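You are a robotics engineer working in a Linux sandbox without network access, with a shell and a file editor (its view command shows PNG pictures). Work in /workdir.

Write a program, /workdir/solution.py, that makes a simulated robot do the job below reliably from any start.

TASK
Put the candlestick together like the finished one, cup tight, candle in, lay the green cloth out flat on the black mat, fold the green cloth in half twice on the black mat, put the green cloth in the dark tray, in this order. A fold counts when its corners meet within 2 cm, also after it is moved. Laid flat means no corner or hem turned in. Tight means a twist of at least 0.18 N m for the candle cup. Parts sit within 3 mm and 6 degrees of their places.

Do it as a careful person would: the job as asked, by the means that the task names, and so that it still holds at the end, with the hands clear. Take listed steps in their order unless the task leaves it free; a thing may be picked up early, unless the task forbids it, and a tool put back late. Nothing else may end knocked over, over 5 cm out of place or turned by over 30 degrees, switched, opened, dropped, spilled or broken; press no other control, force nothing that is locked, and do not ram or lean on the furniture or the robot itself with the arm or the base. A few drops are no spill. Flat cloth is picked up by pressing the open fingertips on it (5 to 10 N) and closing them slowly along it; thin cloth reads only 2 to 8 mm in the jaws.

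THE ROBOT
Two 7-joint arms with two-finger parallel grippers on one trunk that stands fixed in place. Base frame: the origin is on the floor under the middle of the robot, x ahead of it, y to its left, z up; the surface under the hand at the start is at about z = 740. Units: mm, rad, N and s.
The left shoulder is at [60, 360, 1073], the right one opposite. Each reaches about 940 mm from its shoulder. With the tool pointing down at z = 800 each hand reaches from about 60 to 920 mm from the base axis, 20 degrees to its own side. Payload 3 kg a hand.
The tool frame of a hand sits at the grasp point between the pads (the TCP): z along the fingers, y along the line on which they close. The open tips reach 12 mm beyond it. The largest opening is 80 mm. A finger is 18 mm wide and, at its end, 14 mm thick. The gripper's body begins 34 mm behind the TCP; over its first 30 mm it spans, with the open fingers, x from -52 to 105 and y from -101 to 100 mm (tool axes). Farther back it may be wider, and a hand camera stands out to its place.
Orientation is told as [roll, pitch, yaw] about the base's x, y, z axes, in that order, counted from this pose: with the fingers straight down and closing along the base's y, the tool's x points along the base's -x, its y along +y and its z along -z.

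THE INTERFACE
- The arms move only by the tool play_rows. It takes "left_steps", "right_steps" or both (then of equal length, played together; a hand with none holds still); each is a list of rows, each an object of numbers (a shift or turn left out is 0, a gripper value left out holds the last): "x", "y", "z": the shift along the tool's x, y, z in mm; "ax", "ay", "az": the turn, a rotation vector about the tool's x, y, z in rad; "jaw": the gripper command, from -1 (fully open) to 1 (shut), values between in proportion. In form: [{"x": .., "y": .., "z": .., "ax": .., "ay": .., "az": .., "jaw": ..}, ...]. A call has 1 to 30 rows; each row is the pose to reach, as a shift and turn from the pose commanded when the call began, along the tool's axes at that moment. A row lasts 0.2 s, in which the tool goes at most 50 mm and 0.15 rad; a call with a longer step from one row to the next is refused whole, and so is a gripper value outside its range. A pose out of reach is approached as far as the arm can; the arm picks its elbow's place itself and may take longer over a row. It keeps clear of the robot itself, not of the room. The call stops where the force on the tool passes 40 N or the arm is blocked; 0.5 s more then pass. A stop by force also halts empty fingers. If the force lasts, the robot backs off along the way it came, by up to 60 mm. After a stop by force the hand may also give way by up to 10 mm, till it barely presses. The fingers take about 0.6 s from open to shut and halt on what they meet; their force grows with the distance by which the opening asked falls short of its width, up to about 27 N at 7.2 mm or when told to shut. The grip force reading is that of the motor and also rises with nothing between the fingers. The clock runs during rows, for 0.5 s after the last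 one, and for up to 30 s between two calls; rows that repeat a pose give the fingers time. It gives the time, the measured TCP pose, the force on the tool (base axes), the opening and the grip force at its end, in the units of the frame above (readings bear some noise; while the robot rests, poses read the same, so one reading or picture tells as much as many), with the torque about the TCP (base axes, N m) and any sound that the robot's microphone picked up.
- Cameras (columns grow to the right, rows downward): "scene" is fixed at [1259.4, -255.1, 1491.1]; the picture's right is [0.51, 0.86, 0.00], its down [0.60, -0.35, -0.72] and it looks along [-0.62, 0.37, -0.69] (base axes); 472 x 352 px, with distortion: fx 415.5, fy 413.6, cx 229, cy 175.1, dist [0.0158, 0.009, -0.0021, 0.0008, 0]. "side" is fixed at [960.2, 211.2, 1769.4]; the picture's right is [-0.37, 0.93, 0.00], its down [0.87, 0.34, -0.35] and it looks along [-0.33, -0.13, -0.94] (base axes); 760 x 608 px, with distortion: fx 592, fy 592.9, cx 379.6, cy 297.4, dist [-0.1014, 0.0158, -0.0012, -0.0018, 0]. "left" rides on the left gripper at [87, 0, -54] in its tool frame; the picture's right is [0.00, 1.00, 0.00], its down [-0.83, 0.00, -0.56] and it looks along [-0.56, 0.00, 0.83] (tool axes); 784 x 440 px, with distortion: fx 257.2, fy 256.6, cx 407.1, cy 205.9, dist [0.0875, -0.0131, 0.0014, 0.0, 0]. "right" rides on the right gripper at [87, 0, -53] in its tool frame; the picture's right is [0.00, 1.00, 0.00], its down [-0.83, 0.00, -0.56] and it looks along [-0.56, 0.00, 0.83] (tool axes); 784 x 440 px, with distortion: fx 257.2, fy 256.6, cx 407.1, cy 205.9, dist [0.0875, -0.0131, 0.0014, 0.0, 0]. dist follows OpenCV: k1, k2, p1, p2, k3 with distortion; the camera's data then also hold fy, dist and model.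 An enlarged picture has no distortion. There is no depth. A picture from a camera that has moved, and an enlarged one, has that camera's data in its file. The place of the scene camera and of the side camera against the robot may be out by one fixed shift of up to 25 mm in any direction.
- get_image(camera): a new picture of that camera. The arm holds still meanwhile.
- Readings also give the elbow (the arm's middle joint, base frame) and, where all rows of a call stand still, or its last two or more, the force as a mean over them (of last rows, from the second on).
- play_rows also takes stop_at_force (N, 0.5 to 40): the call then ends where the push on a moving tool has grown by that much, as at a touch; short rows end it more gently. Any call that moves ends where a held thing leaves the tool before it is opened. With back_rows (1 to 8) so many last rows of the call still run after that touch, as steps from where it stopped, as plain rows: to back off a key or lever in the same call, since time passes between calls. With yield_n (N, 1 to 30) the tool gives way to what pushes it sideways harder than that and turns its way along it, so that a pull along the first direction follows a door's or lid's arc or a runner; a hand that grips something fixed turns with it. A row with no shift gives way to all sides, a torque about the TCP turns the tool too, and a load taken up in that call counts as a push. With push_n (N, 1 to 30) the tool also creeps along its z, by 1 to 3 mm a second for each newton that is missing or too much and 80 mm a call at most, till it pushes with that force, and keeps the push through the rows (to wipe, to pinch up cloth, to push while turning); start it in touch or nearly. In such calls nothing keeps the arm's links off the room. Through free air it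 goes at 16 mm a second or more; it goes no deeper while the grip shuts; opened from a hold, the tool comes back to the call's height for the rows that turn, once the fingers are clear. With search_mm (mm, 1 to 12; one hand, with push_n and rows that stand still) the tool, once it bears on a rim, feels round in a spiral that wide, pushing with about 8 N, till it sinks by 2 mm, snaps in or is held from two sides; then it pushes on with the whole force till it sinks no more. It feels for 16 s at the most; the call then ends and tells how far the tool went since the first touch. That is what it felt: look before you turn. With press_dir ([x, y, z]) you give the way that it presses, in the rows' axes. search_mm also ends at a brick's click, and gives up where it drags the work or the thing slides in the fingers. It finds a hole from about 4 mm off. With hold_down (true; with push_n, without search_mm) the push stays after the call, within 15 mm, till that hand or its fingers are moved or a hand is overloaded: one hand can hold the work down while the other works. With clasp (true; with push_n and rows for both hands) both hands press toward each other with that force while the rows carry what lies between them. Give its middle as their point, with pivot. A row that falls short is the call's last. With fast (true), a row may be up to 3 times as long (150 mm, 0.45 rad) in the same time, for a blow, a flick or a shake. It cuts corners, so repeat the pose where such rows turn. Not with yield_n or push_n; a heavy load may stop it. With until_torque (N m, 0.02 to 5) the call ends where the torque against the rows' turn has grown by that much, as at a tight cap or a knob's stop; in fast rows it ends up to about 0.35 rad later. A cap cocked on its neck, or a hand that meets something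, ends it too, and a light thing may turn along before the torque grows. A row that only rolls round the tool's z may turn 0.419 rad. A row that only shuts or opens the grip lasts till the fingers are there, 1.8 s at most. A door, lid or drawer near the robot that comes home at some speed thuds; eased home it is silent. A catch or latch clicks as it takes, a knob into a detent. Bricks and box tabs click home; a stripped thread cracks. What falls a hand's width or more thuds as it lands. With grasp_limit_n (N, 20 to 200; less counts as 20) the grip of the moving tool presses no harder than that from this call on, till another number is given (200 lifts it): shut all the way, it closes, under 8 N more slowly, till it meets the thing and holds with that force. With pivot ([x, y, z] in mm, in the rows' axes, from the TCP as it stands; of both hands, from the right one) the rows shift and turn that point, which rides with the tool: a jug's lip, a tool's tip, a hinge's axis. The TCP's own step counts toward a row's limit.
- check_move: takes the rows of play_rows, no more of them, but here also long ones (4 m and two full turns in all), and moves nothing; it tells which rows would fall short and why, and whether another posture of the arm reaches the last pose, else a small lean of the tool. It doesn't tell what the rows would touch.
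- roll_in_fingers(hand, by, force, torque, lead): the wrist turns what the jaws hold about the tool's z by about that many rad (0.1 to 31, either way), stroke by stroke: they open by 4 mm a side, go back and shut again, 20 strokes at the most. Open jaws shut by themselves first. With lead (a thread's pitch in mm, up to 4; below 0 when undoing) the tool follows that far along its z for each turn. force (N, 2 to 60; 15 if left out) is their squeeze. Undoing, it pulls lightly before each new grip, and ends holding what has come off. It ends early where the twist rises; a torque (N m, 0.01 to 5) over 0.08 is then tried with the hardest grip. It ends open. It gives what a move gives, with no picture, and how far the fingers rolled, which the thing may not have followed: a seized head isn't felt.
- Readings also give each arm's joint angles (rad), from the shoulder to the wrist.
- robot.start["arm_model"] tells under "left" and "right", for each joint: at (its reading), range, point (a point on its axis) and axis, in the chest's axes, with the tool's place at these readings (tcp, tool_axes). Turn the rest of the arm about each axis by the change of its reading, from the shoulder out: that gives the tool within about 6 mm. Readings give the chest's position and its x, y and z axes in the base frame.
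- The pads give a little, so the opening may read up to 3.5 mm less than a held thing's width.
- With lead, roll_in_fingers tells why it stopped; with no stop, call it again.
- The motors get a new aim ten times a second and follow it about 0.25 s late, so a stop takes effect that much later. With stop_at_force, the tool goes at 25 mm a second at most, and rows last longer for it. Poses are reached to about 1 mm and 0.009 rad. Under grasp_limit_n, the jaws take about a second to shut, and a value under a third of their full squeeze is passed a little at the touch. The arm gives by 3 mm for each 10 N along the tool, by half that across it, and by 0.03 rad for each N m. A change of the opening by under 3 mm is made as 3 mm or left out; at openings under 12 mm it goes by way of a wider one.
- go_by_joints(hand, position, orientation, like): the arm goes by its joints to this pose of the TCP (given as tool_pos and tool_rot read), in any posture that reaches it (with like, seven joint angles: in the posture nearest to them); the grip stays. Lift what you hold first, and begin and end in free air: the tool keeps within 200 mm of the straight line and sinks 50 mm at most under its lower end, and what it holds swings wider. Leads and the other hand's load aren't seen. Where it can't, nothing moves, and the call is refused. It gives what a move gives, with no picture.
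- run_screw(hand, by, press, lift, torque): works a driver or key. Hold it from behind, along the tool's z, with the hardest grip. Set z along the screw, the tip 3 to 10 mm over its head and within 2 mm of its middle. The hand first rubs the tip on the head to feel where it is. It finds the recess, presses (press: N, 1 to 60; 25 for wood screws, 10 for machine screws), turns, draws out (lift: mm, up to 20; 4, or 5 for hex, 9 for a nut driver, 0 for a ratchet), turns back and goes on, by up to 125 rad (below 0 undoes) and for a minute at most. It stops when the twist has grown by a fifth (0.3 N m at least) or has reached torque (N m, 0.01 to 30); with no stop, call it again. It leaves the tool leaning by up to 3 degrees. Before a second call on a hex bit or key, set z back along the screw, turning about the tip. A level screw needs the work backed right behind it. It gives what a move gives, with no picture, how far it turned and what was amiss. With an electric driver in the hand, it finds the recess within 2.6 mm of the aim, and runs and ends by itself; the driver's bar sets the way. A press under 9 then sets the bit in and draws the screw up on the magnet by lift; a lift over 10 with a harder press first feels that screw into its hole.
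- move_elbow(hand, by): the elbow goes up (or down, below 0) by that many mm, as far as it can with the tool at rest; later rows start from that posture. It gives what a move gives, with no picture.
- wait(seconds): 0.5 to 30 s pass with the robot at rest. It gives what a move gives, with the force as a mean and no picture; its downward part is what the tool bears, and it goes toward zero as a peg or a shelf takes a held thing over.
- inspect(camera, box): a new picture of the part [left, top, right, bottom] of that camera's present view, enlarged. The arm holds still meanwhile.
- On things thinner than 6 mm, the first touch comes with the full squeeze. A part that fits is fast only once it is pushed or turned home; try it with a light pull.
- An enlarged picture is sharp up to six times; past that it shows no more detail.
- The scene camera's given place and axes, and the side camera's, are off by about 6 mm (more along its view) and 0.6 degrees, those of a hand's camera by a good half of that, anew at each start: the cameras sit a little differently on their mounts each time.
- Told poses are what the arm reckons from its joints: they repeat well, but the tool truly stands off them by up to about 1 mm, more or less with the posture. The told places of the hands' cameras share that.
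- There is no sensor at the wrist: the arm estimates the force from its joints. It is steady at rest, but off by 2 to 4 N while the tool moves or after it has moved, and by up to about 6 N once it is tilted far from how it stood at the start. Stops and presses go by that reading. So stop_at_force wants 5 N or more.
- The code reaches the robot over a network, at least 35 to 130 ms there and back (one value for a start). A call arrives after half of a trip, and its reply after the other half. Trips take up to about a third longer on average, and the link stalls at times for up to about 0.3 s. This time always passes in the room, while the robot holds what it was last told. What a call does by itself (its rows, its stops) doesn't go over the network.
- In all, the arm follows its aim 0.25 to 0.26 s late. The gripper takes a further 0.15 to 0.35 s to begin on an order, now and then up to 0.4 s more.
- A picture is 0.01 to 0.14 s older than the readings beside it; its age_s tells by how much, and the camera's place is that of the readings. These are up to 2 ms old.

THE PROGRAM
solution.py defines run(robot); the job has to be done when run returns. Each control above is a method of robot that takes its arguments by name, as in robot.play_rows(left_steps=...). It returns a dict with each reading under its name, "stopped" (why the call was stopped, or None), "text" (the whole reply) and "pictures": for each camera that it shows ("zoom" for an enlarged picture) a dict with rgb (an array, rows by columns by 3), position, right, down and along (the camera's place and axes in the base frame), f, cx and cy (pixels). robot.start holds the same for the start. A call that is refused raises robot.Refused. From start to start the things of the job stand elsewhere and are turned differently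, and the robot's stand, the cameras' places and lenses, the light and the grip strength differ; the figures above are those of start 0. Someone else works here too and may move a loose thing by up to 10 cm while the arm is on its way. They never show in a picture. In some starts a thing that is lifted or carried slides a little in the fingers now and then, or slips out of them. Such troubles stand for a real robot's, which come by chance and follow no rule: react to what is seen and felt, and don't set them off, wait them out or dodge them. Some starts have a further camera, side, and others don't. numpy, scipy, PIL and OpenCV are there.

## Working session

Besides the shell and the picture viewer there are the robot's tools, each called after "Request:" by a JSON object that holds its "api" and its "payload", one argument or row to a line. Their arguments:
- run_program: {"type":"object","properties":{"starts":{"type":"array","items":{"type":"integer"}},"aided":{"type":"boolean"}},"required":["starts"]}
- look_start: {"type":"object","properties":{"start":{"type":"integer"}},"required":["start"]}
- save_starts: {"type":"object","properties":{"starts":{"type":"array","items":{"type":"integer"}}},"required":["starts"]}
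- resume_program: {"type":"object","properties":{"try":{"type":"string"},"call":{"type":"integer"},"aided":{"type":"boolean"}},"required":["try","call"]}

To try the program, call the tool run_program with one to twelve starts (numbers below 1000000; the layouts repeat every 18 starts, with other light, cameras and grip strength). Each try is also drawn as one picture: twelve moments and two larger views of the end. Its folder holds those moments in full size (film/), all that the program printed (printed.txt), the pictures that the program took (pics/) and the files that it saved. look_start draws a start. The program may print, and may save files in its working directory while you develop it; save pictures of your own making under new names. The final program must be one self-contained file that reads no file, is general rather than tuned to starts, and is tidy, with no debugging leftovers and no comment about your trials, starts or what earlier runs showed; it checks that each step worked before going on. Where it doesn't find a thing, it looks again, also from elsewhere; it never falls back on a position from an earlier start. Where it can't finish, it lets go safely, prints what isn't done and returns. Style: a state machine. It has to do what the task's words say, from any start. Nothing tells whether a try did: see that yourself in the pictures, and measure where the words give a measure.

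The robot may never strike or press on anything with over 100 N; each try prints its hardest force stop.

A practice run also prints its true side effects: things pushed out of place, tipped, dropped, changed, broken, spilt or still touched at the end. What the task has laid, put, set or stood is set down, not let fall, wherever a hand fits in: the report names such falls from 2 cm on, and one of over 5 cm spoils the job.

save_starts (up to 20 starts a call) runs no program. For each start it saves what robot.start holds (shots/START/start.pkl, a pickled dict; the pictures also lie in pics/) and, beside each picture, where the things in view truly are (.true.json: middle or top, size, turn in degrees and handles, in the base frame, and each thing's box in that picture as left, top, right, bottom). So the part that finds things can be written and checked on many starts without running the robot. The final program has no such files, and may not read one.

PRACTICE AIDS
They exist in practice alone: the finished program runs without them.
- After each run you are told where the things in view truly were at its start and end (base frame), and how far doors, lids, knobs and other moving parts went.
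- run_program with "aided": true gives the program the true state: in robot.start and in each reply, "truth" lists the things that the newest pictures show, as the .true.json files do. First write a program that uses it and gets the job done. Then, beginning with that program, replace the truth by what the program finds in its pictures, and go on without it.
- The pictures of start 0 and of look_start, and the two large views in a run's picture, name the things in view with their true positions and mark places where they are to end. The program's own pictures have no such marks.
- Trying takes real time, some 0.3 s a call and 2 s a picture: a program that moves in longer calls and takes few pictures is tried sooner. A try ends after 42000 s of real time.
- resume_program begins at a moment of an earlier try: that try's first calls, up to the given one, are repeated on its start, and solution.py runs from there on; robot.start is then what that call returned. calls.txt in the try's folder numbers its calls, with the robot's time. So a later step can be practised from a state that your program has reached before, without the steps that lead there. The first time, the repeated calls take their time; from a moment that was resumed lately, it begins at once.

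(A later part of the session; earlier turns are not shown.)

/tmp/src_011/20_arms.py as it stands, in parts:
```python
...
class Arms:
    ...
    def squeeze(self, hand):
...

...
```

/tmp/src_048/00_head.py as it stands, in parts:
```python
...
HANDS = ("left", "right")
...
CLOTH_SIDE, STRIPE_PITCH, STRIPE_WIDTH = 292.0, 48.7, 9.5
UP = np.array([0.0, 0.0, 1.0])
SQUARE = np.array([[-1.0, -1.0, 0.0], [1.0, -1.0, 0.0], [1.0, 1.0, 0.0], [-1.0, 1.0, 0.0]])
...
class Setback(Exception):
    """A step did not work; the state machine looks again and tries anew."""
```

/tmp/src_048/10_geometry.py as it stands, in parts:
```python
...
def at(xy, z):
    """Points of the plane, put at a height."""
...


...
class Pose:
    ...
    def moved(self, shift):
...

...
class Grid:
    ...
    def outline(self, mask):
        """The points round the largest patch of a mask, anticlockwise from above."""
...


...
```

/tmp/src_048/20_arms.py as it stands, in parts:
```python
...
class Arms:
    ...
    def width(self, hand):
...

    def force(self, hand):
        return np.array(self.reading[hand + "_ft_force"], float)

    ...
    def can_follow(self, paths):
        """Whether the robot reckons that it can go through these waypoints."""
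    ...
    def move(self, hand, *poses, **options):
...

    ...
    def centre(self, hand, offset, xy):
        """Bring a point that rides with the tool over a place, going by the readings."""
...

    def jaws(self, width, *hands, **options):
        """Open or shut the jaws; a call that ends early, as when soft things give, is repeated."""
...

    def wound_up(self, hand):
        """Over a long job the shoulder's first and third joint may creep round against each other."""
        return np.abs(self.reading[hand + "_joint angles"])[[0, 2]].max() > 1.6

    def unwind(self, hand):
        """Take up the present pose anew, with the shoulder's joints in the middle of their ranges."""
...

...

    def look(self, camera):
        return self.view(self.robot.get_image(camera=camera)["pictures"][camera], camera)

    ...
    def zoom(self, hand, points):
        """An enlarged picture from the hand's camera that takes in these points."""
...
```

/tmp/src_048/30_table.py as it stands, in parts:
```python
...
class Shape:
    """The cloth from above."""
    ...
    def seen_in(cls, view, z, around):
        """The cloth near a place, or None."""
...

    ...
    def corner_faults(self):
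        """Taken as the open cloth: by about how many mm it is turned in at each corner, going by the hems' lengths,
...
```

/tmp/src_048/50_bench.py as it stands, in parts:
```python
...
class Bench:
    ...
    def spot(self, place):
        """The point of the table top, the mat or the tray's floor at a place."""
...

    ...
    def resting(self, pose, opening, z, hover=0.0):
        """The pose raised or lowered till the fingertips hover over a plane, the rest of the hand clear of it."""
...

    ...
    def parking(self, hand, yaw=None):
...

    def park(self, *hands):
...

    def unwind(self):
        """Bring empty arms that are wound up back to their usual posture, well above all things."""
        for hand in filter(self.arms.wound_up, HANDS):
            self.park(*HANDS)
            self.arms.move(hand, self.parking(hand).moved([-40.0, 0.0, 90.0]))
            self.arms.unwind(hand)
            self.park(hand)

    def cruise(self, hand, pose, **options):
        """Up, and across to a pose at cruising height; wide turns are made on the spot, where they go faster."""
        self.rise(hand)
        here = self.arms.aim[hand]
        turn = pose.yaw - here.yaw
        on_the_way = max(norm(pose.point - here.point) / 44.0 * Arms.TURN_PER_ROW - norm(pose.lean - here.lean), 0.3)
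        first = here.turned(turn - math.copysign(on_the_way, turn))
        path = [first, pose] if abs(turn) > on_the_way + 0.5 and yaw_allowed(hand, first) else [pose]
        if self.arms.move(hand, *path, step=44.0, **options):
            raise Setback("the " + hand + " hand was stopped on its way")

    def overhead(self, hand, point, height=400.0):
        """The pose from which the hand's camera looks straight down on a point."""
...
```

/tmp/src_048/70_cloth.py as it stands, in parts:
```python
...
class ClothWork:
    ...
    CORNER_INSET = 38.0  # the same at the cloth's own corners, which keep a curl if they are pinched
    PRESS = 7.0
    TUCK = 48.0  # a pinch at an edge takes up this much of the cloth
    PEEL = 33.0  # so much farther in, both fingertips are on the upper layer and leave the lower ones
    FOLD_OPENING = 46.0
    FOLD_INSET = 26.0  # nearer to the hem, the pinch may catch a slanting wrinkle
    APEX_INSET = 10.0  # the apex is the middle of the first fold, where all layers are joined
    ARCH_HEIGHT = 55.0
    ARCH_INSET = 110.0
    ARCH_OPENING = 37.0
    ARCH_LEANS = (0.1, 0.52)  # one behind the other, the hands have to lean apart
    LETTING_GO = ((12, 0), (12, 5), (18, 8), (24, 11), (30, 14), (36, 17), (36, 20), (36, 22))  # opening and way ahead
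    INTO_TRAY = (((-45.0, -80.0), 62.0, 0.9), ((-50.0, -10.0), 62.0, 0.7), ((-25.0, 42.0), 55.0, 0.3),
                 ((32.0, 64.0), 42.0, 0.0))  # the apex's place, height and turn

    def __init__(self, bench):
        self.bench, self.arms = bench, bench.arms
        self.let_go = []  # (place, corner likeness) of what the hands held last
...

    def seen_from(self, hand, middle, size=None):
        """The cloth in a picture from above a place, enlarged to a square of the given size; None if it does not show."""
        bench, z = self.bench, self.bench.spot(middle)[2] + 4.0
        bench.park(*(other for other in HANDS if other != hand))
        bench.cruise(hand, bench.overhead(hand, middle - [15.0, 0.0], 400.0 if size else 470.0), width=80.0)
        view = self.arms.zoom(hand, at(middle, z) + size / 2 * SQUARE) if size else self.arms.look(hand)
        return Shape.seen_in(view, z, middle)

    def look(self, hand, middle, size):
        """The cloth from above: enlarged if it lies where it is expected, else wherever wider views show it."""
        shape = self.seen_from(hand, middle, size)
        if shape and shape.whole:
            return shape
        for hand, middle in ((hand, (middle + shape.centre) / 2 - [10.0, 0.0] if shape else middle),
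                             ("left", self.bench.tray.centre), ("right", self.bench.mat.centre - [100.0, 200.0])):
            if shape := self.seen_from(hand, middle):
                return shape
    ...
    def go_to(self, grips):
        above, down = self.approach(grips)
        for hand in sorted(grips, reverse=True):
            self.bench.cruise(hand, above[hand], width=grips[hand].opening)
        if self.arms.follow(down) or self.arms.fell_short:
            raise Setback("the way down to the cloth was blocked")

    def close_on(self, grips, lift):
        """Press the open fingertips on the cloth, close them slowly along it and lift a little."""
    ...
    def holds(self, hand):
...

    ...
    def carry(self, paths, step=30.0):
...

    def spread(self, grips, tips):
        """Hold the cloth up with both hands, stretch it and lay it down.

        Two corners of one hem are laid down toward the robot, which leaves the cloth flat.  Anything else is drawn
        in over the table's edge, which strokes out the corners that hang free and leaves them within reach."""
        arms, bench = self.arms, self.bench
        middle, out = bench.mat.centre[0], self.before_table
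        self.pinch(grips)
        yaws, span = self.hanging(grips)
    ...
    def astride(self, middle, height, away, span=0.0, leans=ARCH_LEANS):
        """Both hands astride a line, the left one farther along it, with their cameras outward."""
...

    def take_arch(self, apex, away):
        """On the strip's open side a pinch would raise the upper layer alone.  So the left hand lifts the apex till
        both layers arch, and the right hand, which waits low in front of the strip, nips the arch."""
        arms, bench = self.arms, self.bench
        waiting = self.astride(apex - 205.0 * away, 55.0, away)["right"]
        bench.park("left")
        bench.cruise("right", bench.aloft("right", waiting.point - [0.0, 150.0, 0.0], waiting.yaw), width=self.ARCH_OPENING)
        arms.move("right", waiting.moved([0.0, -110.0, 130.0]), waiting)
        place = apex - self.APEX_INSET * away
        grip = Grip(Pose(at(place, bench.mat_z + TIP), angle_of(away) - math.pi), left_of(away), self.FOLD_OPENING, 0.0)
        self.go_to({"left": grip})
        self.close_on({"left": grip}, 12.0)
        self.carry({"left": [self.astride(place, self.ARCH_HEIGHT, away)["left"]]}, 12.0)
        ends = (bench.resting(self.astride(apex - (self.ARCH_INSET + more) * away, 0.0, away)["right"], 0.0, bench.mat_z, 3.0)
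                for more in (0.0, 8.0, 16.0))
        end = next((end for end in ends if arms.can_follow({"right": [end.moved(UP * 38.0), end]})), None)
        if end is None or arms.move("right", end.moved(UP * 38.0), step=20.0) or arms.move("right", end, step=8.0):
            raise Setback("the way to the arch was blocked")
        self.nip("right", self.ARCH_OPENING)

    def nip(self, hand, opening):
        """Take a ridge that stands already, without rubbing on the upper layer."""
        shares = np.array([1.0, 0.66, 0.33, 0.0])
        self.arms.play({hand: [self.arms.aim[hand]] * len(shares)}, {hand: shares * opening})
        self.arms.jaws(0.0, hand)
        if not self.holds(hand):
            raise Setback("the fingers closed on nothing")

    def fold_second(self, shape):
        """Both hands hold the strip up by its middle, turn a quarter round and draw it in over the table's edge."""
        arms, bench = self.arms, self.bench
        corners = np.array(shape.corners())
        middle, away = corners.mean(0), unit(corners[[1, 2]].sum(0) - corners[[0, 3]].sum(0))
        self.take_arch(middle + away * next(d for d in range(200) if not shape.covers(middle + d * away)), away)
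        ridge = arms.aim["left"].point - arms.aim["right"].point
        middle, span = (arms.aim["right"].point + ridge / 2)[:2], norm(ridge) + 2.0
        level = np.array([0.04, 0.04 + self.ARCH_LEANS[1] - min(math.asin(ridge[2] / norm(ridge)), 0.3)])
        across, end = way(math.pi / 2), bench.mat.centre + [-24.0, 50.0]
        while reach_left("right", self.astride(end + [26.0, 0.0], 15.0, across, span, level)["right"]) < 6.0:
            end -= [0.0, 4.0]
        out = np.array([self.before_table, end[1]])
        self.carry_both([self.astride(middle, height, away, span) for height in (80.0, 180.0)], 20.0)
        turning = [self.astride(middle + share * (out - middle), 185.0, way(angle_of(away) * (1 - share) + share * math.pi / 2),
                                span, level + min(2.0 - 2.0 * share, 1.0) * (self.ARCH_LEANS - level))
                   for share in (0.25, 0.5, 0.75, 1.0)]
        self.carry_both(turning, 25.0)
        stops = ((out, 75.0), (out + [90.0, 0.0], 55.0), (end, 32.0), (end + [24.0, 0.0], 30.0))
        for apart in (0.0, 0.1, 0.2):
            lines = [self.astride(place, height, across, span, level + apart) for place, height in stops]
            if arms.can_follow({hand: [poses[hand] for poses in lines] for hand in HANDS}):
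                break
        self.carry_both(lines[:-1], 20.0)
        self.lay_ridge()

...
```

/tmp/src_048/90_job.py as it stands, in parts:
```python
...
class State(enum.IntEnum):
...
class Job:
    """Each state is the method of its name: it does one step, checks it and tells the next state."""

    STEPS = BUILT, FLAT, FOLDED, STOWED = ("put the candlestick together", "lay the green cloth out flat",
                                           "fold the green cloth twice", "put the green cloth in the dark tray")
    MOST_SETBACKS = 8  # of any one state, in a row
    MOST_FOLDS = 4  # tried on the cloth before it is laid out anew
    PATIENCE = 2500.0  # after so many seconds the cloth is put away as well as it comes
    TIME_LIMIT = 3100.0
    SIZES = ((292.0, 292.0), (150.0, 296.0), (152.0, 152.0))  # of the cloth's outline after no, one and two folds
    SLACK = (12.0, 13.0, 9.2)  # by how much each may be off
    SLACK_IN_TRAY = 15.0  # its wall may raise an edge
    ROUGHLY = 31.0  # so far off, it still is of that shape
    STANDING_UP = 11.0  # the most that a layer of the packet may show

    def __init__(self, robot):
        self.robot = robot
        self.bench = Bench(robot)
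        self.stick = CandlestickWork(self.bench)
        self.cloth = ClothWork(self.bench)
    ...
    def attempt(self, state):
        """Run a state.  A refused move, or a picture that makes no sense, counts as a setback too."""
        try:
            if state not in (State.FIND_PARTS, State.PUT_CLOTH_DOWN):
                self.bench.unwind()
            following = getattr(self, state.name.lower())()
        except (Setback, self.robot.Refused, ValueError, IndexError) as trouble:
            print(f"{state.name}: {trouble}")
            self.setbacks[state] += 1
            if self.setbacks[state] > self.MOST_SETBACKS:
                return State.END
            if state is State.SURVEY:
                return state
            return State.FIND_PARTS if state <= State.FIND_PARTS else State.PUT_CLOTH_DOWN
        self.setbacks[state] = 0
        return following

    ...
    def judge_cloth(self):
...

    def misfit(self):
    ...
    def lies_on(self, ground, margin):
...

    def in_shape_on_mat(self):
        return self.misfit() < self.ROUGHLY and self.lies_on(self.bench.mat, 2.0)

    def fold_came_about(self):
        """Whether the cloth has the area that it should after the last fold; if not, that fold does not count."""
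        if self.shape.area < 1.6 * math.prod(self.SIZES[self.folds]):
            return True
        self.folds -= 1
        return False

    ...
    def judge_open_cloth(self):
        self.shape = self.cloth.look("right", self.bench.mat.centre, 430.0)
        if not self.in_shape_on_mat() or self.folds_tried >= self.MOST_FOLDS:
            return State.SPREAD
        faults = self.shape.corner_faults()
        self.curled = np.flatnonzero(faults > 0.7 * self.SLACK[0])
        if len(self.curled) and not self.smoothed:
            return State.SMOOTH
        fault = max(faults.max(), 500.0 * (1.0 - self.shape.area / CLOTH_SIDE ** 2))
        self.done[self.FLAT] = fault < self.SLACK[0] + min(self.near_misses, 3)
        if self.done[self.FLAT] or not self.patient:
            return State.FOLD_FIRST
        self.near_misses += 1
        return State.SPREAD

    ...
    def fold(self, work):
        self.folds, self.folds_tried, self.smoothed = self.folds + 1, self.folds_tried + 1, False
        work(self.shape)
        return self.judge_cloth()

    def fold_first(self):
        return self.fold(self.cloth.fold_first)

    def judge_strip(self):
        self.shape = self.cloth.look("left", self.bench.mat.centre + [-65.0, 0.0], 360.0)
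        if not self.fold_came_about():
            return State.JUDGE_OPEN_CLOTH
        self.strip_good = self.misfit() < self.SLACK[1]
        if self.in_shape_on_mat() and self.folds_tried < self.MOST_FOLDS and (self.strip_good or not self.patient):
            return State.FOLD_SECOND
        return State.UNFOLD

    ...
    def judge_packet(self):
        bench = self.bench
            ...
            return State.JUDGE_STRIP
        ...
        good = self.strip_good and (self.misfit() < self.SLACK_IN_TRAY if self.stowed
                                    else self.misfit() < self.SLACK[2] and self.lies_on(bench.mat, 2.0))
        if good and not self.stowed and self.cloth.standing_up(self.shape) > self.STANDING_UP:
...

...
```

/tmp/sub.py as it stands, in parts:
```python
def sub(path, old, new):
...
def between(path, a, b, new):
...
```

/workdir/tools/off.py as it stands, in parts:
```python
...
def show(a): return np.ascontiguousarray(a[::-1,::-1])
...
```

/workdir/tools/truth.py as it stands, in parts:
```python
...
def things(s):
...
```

```bash
cd /workdir; cat > /tmp/w/e1.py <<'E'
exec(open('/workdir/tools/sub.py').read())
A,B,C,J,H='/workdir/src/20_arms.py','/workdir/src/50_bench.py','/workdir/src/70_cloth.py','/workdir/src/90_job.py','/workdir/src/00_head.py'
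sub(A,'''        """Over a long job the shoulder's first and third joint may creep round against each other."""
        return np.abs(self.reading[hand + "_joint angles"])[[0, 2]].max() > 1.6
''','''        """The shoulder's first and third joint may creep round against each other, fastest if the second is negative."""
        first, second, third = self.reading[hand + "_joint angles"][:3]
        return max(abs(first), abs(third)) > (1.6 if second > 0.0 else 0.85)
''')
sub(A,'''    def force(self, hand):
''','''    def thickness(self, hand):
        """Of soft things in the jaws, as it would read without the squeeze."""
        return self.width(hand) + 0.03 * self.reading[hand + "_gripper_force"]

    def force(self, hand):
''')
between(B,'    def unwind(self):','    def cruise(','''    def unwind(self, *hands):
        """Bring empty arms that are wound up back to their usual posture, well above all things."""
        for hand in filter(self.arms.wound_up, hands):
            self.park(*hands)
            self.arms.move(hand, self.parking(hand).moved([-40.0, 0.0, 90.0]))
            self.arms.unwind(hand)
            self.park(hand)

''')
s=open(J).read().replace('self.bench.unwind()','self.bench.unwind(*HANDS)'); open(J,'w').write(s)
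sub(C,'''            self.bench.cruise(hand, above[hand], width=grips[hand].opening)
''','''            self.bench.cruise(hand, above[hand], width=grips[hand].opening)
            if self.arms.wound_up(hand):
                self.bench.unwind(hand)
                self.bench.cruise(hand, above[hand])
''')
sub(H,'''tries anew."""
''','''tries anew."""


class Misfold(Setback):
    """The cloth's layers do not lie as they should, which another fold would only hide."""
''')
between(C,'    def seen_from(','    def look(','''    def seen_from(self, hand, middle, size=None):
        """The cloth in an enlarged picture from above a place; None if it does not show.

        The picture takes in a square of the given size, or else whatever the whole view shows of the cloth."""
        bench, z = self.bench, self.bench.spot(middle)[2] + 4.0
        bench.park(*(other for other in HANDS if other != hand))
        bench.cruise(hand, bench.overhead(hand, middle - [15.0, 0.0], 400.0 if size else 470.0), width=80.0)
        if size:
            return Shape.seen_in(self.arms.zoom(hand, at(middle, z) + size / 2 * SQUARE), z, middle)
        shape = Shape.seen_in(self.arms.look(hand), z, middle)
        if shape is None:
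            return None
        closer = Shape.seen_in(self.arms.zoom(hand, at(shape.outline[::8, None], z) + 40.0 * SQUARE), z, middle)
        return closer if closer and closer.whole else shape

''')
between(C,'''        self.close_on({"left": grip}, 12.0)
''','    def nip(','''        self.close_on({"left": grip}, 12.0)
        self.check_layers("left")
        self.carry({"left": [self.astride(place, self.ARCH_HEIGHT, away)["left"]]}, 12.0)
        ends = (bench.resting(self.astride(apex - (self.ARCH_INSET + more) * away, 0.0, away)["right"], 0.0, bench.mat_z, 3.0)
                for more in (0.0, 8.0, 16.0))
        end = next((end for end in ends if arms.can_follow({"right": [end.moved(UP * 38.0), end]})), None)
        if end is None or arms.move("right", end.moved(UP * 38.0), step=20.0) or arms.move("right", end, step=8.0):
            raise Setback("the way to the arch was blocked")
        self.nip("right", self.ARCH_OPENING)
        if arms.thickness("right") < self.WELL_NIPPED:
            arms.jaws(self.ARCH_OPENING, "right")
            self.carry({"left": [arms.aim["left"].moved(UP * self.ARCH_MORE)]}, 6.0)
            self.nip("right", self.ARCH_OPENING)
        self.check_layers("right")

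    def check_layers(self, hand):
        if self.arms.thickness(hand) < self.BOTH_LAYERS:
            raise Misfold("the " + hand + " hand has not got both layers")

''')
sub(C,'''        self.arms.jaws(0.0, hand)
        if not self.holds(hand):
            raise Setback("the fingers closed on nothing")

    def fold_second''','''        self.arms.jaws(0.0, hand)

    def fold_second''')
sub(C,'''    ARCH_INSET = 110.0
''','''    ARCH_MORE = 12.0  # if the lower layer did not rise far enough
    BOTH_LAYERS, WELL_NIPPED = 3.6, 4.2  # how thick a ridge of two layers is in the jaws, at the least and as a rule
    ARCH_INSET = 110.0
''')
sub(C,'''            end -= [0.0, 4.0]
''','''            end -= [0.0, 4.0] if end[1] > bench.mat.centre[1] - 58.0 else [3.0, 1.0]
''')
sub(J,'''        work(self.shape)
        return self.judge_cloth()
''','''        try:
            work(self.shape)
        except Misfold:
            self.folds_tried = self.MOST_FOLDS
            raise
        return self.judge_cloth()
''')
sub(J,'(152.0, 152.0))','(151.5, 149.0))')
sub(J,'SLACK = (12.0, 13.0, 9.2)','SLACK = (10.5, 13.0, 9.2)')
sub(J,'SLACK_IN_TRAY = 15.0','SLACK_IN_TRAY = 14.0')
between(J,'    def in_shape_on_mat(','    def fold_came_about','''    def in_shape(self):
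        return self.misfit() < self.ROUGHLY

    def on_mat(self):
        """A corner may stand out a little, and a little more once the cloth has been laid out several times."""
        return self.lies_on(self.bench.mat, 6.0 + 3.0 * min(self.near_misses, 3))

''')
between(J,'''        if not self.in_shape_on_mat() or self.folds_tried >= self.MOST_FOLDS:''','    def spread(','''        if not self.in_shape() or self.folds_tried >= self.MOST_FOLDS:
            return State.SPREAD
        faults = self.shape.corner_faults()
        self.curled = np.flatnonzero(faults > 0.8 * self.SLACK[0])
        if self.on_mat() and len(self.curled) and not self.smoothed:
            return State.SMOOTH
        fault = max(faults.max(), 500.0 * (1.0 - self.shape.area / CLOTH_SIDE ** 2))
        self.done[self.FLAT] = self.on_mat() and fault < self.SLACK[0] + min(self.near_misses, 4)
        if self.done[self.FLAT] or (self.on_mat() and not self.patient):
            return State.FOLD_FIRST
        self.near_misses += 1
        return State.SPREAD

''')
sub(J,'''        if self.in_shape_on_mat() and self.folds_tried < self.MOST_FOLDS and (self.strip_good or not self.patient):
''','''        usable = self.in_shape() and self.on_mat() and self.folds_tried < self.MOST_FOLDS
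        if usable and (self.strip_good or not self.patient):
''')
sub(J,'self.lies_on(bench.mat, 2.0))','self.on_mat())')
E
python /tmp/w/e1.py; python tools/build.py; grep -n "unwind" src/*.py dev/{lib,dbg,stick1,logged,full}.py
```

```text
2705 lines
src/20_arms.py:166:    def unwind(self, hand):
src/50_bench.py:130:    def unwind(self, *hands):
src/50_bench.py:135:            self.arms.unwind(hand)
src/70_cloth.py:141:                self.bench.unwind(hand)
src/90_job.py:74:                self.bench.unwind(*HANDS)
src/90_job.py:143:        self.bench.unwind(*HANDS)
```

```bash
cd /workdir; ls; ls tools; wc -l src/*.py; cat tools/dry_job.py
```

```text
dev
pics
runs
shots
solution.py
src
start0
tools
view
arch.py
build.py
cam.py
dry_cloth2.py
dry_cloth4.py
dry_cloth5.py
dry_grasps.py
dry_job.py
dry_res.py
dry_stick.py
f1.py
f1b.py
f1c.py
f2b.py
f2c.py
fake.py
fake2.py
fake3.py
final.py
flat.py
grasps.py
head0.py
head1.py
hems.py
joints.py
layers.py
lg.py
meas.py
mont.py
off.py
overhang.py
peek.py
pick.py
pics.py
reach.py
sel.py
seq.py
shapes.py
sm.py
snaps.py
states.py
sub.py
survey.py
tops.py
truth.py
tuck.py
views.py
zs.py
    46 src/00_head.py
   299 src/10_geometry.py
   207 src/20_arms.py
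   301 src/30_table.py
   214 src/40_parts.py
   231 src/50_bench.py
   563 src/60_candlestick.py
   572 src/70_cloth.py
   263 src/90_job.py
  2696 total
# whole job on the stand-in; the cloth is a drawn rectangle that jumps from step to step
exec(open('/workdir/tools/fake3.py').read())
for d in 'lib dbg stick1 full cloth4 cloth5'.split(): exec(open(f'/workdir/dev/{d}.py').read())
import time
class Fake4(Fake3):
    clothy=False; V=0
    def put(s,x,y,a,b,t=0.03): s.rect=Rectangle(np.array([x,y+s.dy],float),np.array([a,b],float),t)
    def play_rows(s,**k):
        if not s.clothy: r=super().play_rows(**k)
        else:
            s.held=2.5; r=Fake.play_rows(s,**k); b=s.job.bench
            for h in HANDS:
                if h+'_steps' in k:
                    P=s.P[h]; w=r[h+'_width']; z=hand_points(P,w)[:,2].min()-742; room=b.room_for(h,P,w)
                    if s.V or z<-1 or room<4: print('  ',h[0],P.point.round(),round(P.yaw,2),P.lean,'w',round(w),'low',round(z),'room',round(room))
        r['clock']=round(s.t,1); return r
    def render(s,h,box=None):
        c=super().render(h,box); v=View(c,h); im=c['rgb']; yy,xx=np.mgrid[:440,:784]; G=v.on_plane(np.c_[xx.ravel(),yy.ravel()],746.).reshape(440,784,3)
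        m=s.rect.outside(G)<0; im[m]=(60,150,100); im[m&((s.rect.local(G)[...,0]+s.rect.size[0]/2)%48.7<9.5)]=(215,215,210); return c
for k in map(int,sys.argv[2:]):
    if os.path.exists('log.txt'): os.remove('log.txt')
    rng=np.random.default_rng(k); drops={} if k<18 else {p:rng.choice(p.falls) for p in rng.choice(np.array(PARTS[1:],object),2,replace=False)}
    r=Fake4(k%18,drops=drops,seed=k); r.V=int(sys.argv[1])>1; r.put(760,120,120,140,0.5); t=time.process_time()
    spy,job=watched(r); r.job=job; w=job.cloth; w.stretch=lambda *a:262.; seq=iter([(750,90,190,200,.3),(745,80,292,292)]*9); bad=[1]
    if os.environ.get('INS'): instrument(spy,job)
    def after(name,then):
        f=getattr(w,name)
        def g(*a): r.clothy=True; print('CLOTH',name,round(r.t)); f(*a); then()
        setattr(w,name,g)
    after('open_further',lambda: r.put(*next(seq))); after('fold_first',lambda: r.put(686,85,150,296)); after('smooth',lambda:0)
    after("fold_second",lambda: r.put(700,130-(r.dy>50)*80,152,152)); after('stow',lambda: r.put(755,392,*((170,175) if bad and bad.pop() else (152,152))))
    sh=w.shake_out; w.shake_out=lambda s,tips:(sh(s,tips),tips or r.put(760,120,150,170,0.5))
    if int(sys.argv[1]):
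        job.survey(); job.done[job.BUILT]=True; r.clothy=True; r.at={p:b+[0,-900,0] for p,b in r.at.items()}; job.bench.standing={'foot':[(np.array([610,-390+r.dy]),46,26),(np.array([610,-390+r.dy]),27,246)]}
        job.survey=lambda:State.JUDGE_OPEN_CLOTH
    job.run(); os.rename('log.txt',f'log{k}.txt')
    print(k,sum(job.done.values()),'sim',round(r.t),'calls',r.n,'cpu',round(time.process_time()-t),'site',r.at[FOOT][:2],[round(b[2]-740) for b in r.at.values()],{a:round(b) for a,b in r.worst.items() if b<12},flush=True)
```

```bash
cd /workdir; cat src/00_head.py src/90_job.py
```

```text
"""Put a candlestick together, then spread, fold and put away a cloth.

Lengths are in mm, angles in rad, all in the robot's base frame.  The file holds, in this order: poses and
cameras, the arms, seeing the table, keeping clear of things, the candlestick, the cloth, and the state machine.
"""
import collections
import contextlib
import dataclasses
import enum
import functools
import itertools
import math
from dataclasses import dataclass

import cv2
import numpy as np
from scipy import ndimage
from scipy.optimize import least_squares, linear_sum_assignment
from scipy.spatial import ConvexHull, KDTree
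from scipy.spatial.transform import Rotation
from scipy.stats import siegelslopes

HANDS = ("left", "right")
SHOULDER = {"left": np.array([60.0, 360.0, 1073.0]), "right": np.array([60.0, -360.0, 1073.0])}
YAW_RANGE = {"left": (-3.35, 1.80), "right": (-1.80, 3.35)}  # about the way from the shoulder to the hand
ARM_SPAN = 719.0  # shoulder to wrist, stretched out
UPPER_ARM, FOREARM = 327.0, 393.0
WRIST_BACK, WRIST_ASIDE = 207.0, 88.0  # the wrist joint, from the TCP
TIP = 12.0  # the fingertips reach this far beyond the TCP
TABLE_GUESS = 740.0
MAT_THICKNESS = 2.0
TRAY_RIM, TRAY_FLOOR = 25.0, 5.0
CLOTH_SIDE, STRIPE_PITCH, STRIPE_WIDTH = 292.0, 48.7, 9.5
UP = np.array([0.0, 0.0, 1.0])
SQUARE = np.array([[-1.0, -1.0, 0.0], [1.0, -1.0, 0.0], [1.0, 1.0, 0.0], [-1.0, 1.0, 0.0]])
FINGERS_DOWN = np.diag([-1.0, 1.0, -1.0])


class Setback(Exception):
    """A step did not work; the state machine looks again and tries anew."""


class Misfold(Setback):
    """The cloth's layers do not lie as they should, which another fold would only hide."""


# ---------------------------------------------------------------------------------------------------------------
# The state machine
# ---------------------------------------------------------------------------------------------------------------

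class State(enum.IntEnum):
    SURVEY = enum.auto()
    STAND_FOOT = enum.auto()
    THREAD_PART = enum.auto()
    SET_ON_CUP = enum.auto()
    TIGHTEN_CUP = enum.auto()
    PUT_IN_CANDLE = enum.auto()
    JUDGE_CANDLESTICK = enum.auto()
    FIND_PARTS = enum.auto()  # after a setback with the candlestick
    JUDGE_OPEN_CLOTH = enum.auto()
    SPREAD = enum.auto()
    SMOOTH = enum.auto()
    FOLD_FIRST = enum.auto()
    JUDGE_STRIP = enum.auto()
    FOLD_SECOND = enum.auto()
    JUDGE_PACKET = enum.auto()
    STOW = enum.auto()
    UNFOLD = enum.auto()  # after a fold that is not good enough
    PUT_CLOTH_DOWN = enum.auto()  # after a setback with the cloth
    END = enum.auto()


class Job:
    """Each state is the method of its name: it does one step, checks it and tells the next state."""

    STEPS = BUILT, FLAT, FOLDED, STOWED = ("put the candlestick together", "lay the green cloth out flat",
                                           "fold the green cloth twice", "put the green cloth in the dark tray")
    MOST_SETBACKS = 8  # of any one state, in a row
    MOST_FOLDS = 4  # tried on the cloth before it is laid out anew
    PATIENCE = 2500.0  # after so many seconds the cloth is put away as well as it comes
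    TIME_LIMIT = 3100.0
    SIZES = ((292.0, 292.0), (150.0, 296.0), (151.5, 149.0))  # of the cloth's outline after no, one and two folds
    SLACK = (10.5, 13.0, 9.2)  # by how much each may be off
    SLACK_IN_TRAY = 14.0  # its wall may raise an edge
    ROUGHLY = 31.0  # so far off, it still is of that shape
    STANDING_UP = 11.0  # the most that a layer of the packet may show

    def __init__(self, robot):
        self.robot = robot
        self.bench = Bench(robot)
        self.stick = CandlestickWork(self.bench)
        self.cloth = ClothWork(self.bench)
        self.done = dict.fromkeys(self.STEPS, False)
        self.setbacks = collections.Counter()
        self.shape = None  # the cloth as last seen
        self.folds = 0
        self.folds_tried = 0
        self.strip_good = False
        self.stowed = False
        self.curled = []  # the corners that want smoothing
        self.smoothed = False
        self.near_misses = 0  # how often the cloth lay open but not quite flat

    def run(self):
        state = State.SURVEY
        while state is not State.END and self.clock < self.TIME_LIMIT:
            state = self.attempt(state)
        self.let_go()
        if not all(self.done.values()):
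            print("Not done as asked: " + "; ".join(step for step in self.STEPS if not self.done[step]) + ".")

    @property
    def clock(self):
        return self.bench.arms.reading["clock"]

    def attempt(self, state):
        """Run a state.  A refused move, or a picture that makes no sense, counts as a setback too."""
        try:
            if state not in (State.FIND_PARTS, State.PUT_CLOTH_DOWN):
                self.bench.unwind(*HANDS)
            following = getattr(self, state.name.lower())()
        except (Setback, self.robot.Refused, ValueError, IndexError) as trouble:
            print(f"{state.name}: {trouble}")
            self.setbacks[state] += 1
            if self.setbacks[state] > self.MOST_SETBACKS:
                return State.END
            if state is State.SURVEY:
                return state
            return State.FIND_PARTS if state <= State.FIND_PARTS else State.PUT_CLOTH_DOWN
        self.setbacks[state] = 0
        return following

    def let_go(self):
        """Set down what is still held and take the hands clear."""
        if self.stick.held:
            self.attempt(State.FIND_PARTS)
        elif self.done[self.BUILT]:
            self.attempt(State.PUT_CLOTH_DOWN)
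        with contextlib.suppress(self.robot.Refused):
            self.bench.park(*HANDS)

    # The candlestick ---------------------------------------------------------------------------------------------

    def survey(self):
        stances = self.bench.survey(20.0 * self.setbacks[State.SURVEY] * way(2.4 * self.setbacks[State.SURVEY]))
        for part, stance in stances.items():
            self.stick.note(part, stance.place, stance.lean)
        return State.STAND_FOOT

    def next_on_candlestick(self):
        stick = self.stick
        if not stick.foot_stands_clear():
            return State.STAND_FOOT
        if PAN not in stick.stack:
            return State.THREAD_PART
        if CUP not in stick.stack:
            return State.SET_ON_CUP
        if not stick.tight:
            return State.TIGHTEN_CUP
        return State.JUDGE_CANDLESTICK if CANDLE in stick.stack else State.PUT_IN_CANDLE

    def stand_foot(self):
        self.stick.stand_foot()
        return self.next_on_candlestick()

    def thread_part(self):
        self.stick.thread(PARTS[1 + len(self.stick.stack)])
        return self.next_on_candlestick()

    def set_on_cup(self):
        self.stick.set_on_cup()
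        return self.next_on_candlestick()

    def tighten_cup(self):
        self.stick.tighten_cup()
        return self.next_on_candlestick()

    def put_in_candle(self):
        self.stick.put_in_candle()
        return self.next_on_candlestick()

    def judge_candlestick(self):
        self.stick.check_candle()
        self.done[self.BUILT] = True
        return State.JUDGE_OPEN_CLOTH

    def find_parts(self):
        self.stick.put_back()
        self.bench.unwind(*HANDS)
        self.stick.find()
        return self.next_on_candlestick()

    # The cloth ---------------------------------------------------------------------------------------------------

    def judge_cloth(self):
        return (State.JUDGE_OPEN_CLOTH, State.JUDGE_STRIP, State.JUDGE_PACKET)[self.folds]

    def misfit(self):
        return self.shape.misfit(self.SIZES[self.folds])

    def lies_on(self, ground, margin):
        return ground.outside(self.shape.outline).max() < margin

    def in_shape(self):
        return self.misfit() < self.ROUGHLY

    def on_mat(self):
        """A corner may stand out a little, and a little more once the cloth has been laid out several times."""
        return self.lies_on(self.bench.mat, 6.0 + 3.0 * min(self.near_misses, 3))

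    def fold_came_about(self):
        """Whether the cloth has the area that it should after the last fold; if not, that fold does not count."""
        if self.shape.area < 1.6 * math.prod(self.SIZES[self.folds]):
            return True
        self.folds -= 1
        return False

    @property
    def patient(self):
        return self.clock < self.PATIENCE

    def judge_open_cloth(self):
        self.shape = self.cloth.look("right", self.bench.mat.centre, 430.0)
        if not self.in_shape() or self.folds_tried >= self.MOST_FOLDS:
            return State.SPREAD
        faults = self.shape.corner_faults()
        self.curled = np.flatnonzero(faults > 0.8 * self.SLACK[0])
        if self.on_mat() and len(self.curled) and not self.smoothed:
            return State.SMOOTH
        fault = max(faults.max(), 500.0 * (1.0 - self.shape.area / CLOTH_SIDE ** 2))
        self.done[self.FLAT] = self.on_mat() and fault < self.SLACK[0] + min(self.near_misses, 4)
        if self.done[self.FLAT] or (self.on_mat() and not self.patient):
            return State.FOLD_FIRST
        self.near_misses += 1
        return State.SPREAD

    def spread(self):
        self.smoothed, self.folds_tried = False, 0
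        self.cloth.open_further(self.shape)
        return State.JUDGE_OPEN_CLOTH

    def smooth(self):
        self.smoothed = True
        self.cloth.smooth(self.shape, self.curled, 2 ** self.folds)
        return self.judge_cloth()

    def fold(self, work):
        self.folds, self.folds_tried, self.smoothed = self.folds + 1, self.folds_tried + 1, False
        try:
            work(self.shape)
        except Misfold:
            self.folds_tried = self.MOST_FOLDS
            raise
        return self.judge_cloth()

    def fold_first(self):
        return self.fold(self.cloth.fold_first)

    def judge_strip(self):
        self.shape = self.cloth.look("left", self.bench.mat.centre + [-65.0, 0.0], 360.0)
        if not self.fold_came_about():
            return State.JUDGE_OPEN_CLOTH
        self.strip_good = self.misfit() < self.SLACK[1]
        usable = self.in_shape() and self.on_mat() and self.folds_tried < self.MOST_FOLDS
        if usable and (self.strip_good or not self.patient):
            return State.FOLD_SECOND
        return State.UNFOLD

    def fold_second(self):
        return self.fold(self.cloth.fold_second)

    def judge_packet(self):
        bench = self.bench
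        self.shape = self.cloth.look("left", bench.tray.centre if self.stowed else bench.mat.centre + [-60.0, 15.0], 290.0)
        if not self.stowed and not self.fold_came_about():
            return State.JUDGE_STRIP
        in_tray = self.lies_on(bench.tray, 3.0)
        good = self.strip_good and (self.misfit() < self.SLACK_IN_TRAY if self.stowed
                                    else self.misfit() < self.SLACK[2] and self.on_mat())
        if good and not self.stowed and self.cloth.standing_up(self.shape) > self.STANDING_UP:
            if not self.smoothed:
                self.curled = [0]
                return State.SMOOTH
            good = False
        self.done[self.FOLDED], self.done[self.STOWED] = good, in_tray
        if self.patient and (not good or (not in_tray and self.setbacks[State.STOW] > 2)):
            return State.UNFOLD
        return State.END if in_tray else State.STOW

    def stow(self):
        self.bench.check_tray()
        self.cloth.stow(self.shape)
        self.stowed = True
        return State.JUDGE_PACKET

    def unfold(self):
        self.done.update(dict.fromkeys(self.STEPS[1:], False))
        self.folds, self.folds_tried, self.stowed, self.smoothed = 0, 0, False, False
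        self.setbacks[State.STOW] = 0
        self.cloth.unfold(self.shape)
        return State.JUDGE_OPEN_CLOTH

    def put_cloth_down(self):
        self.cloth.put_down()
        return self.judge_cloth()


def run(robot):
    Job(robot).run()
```

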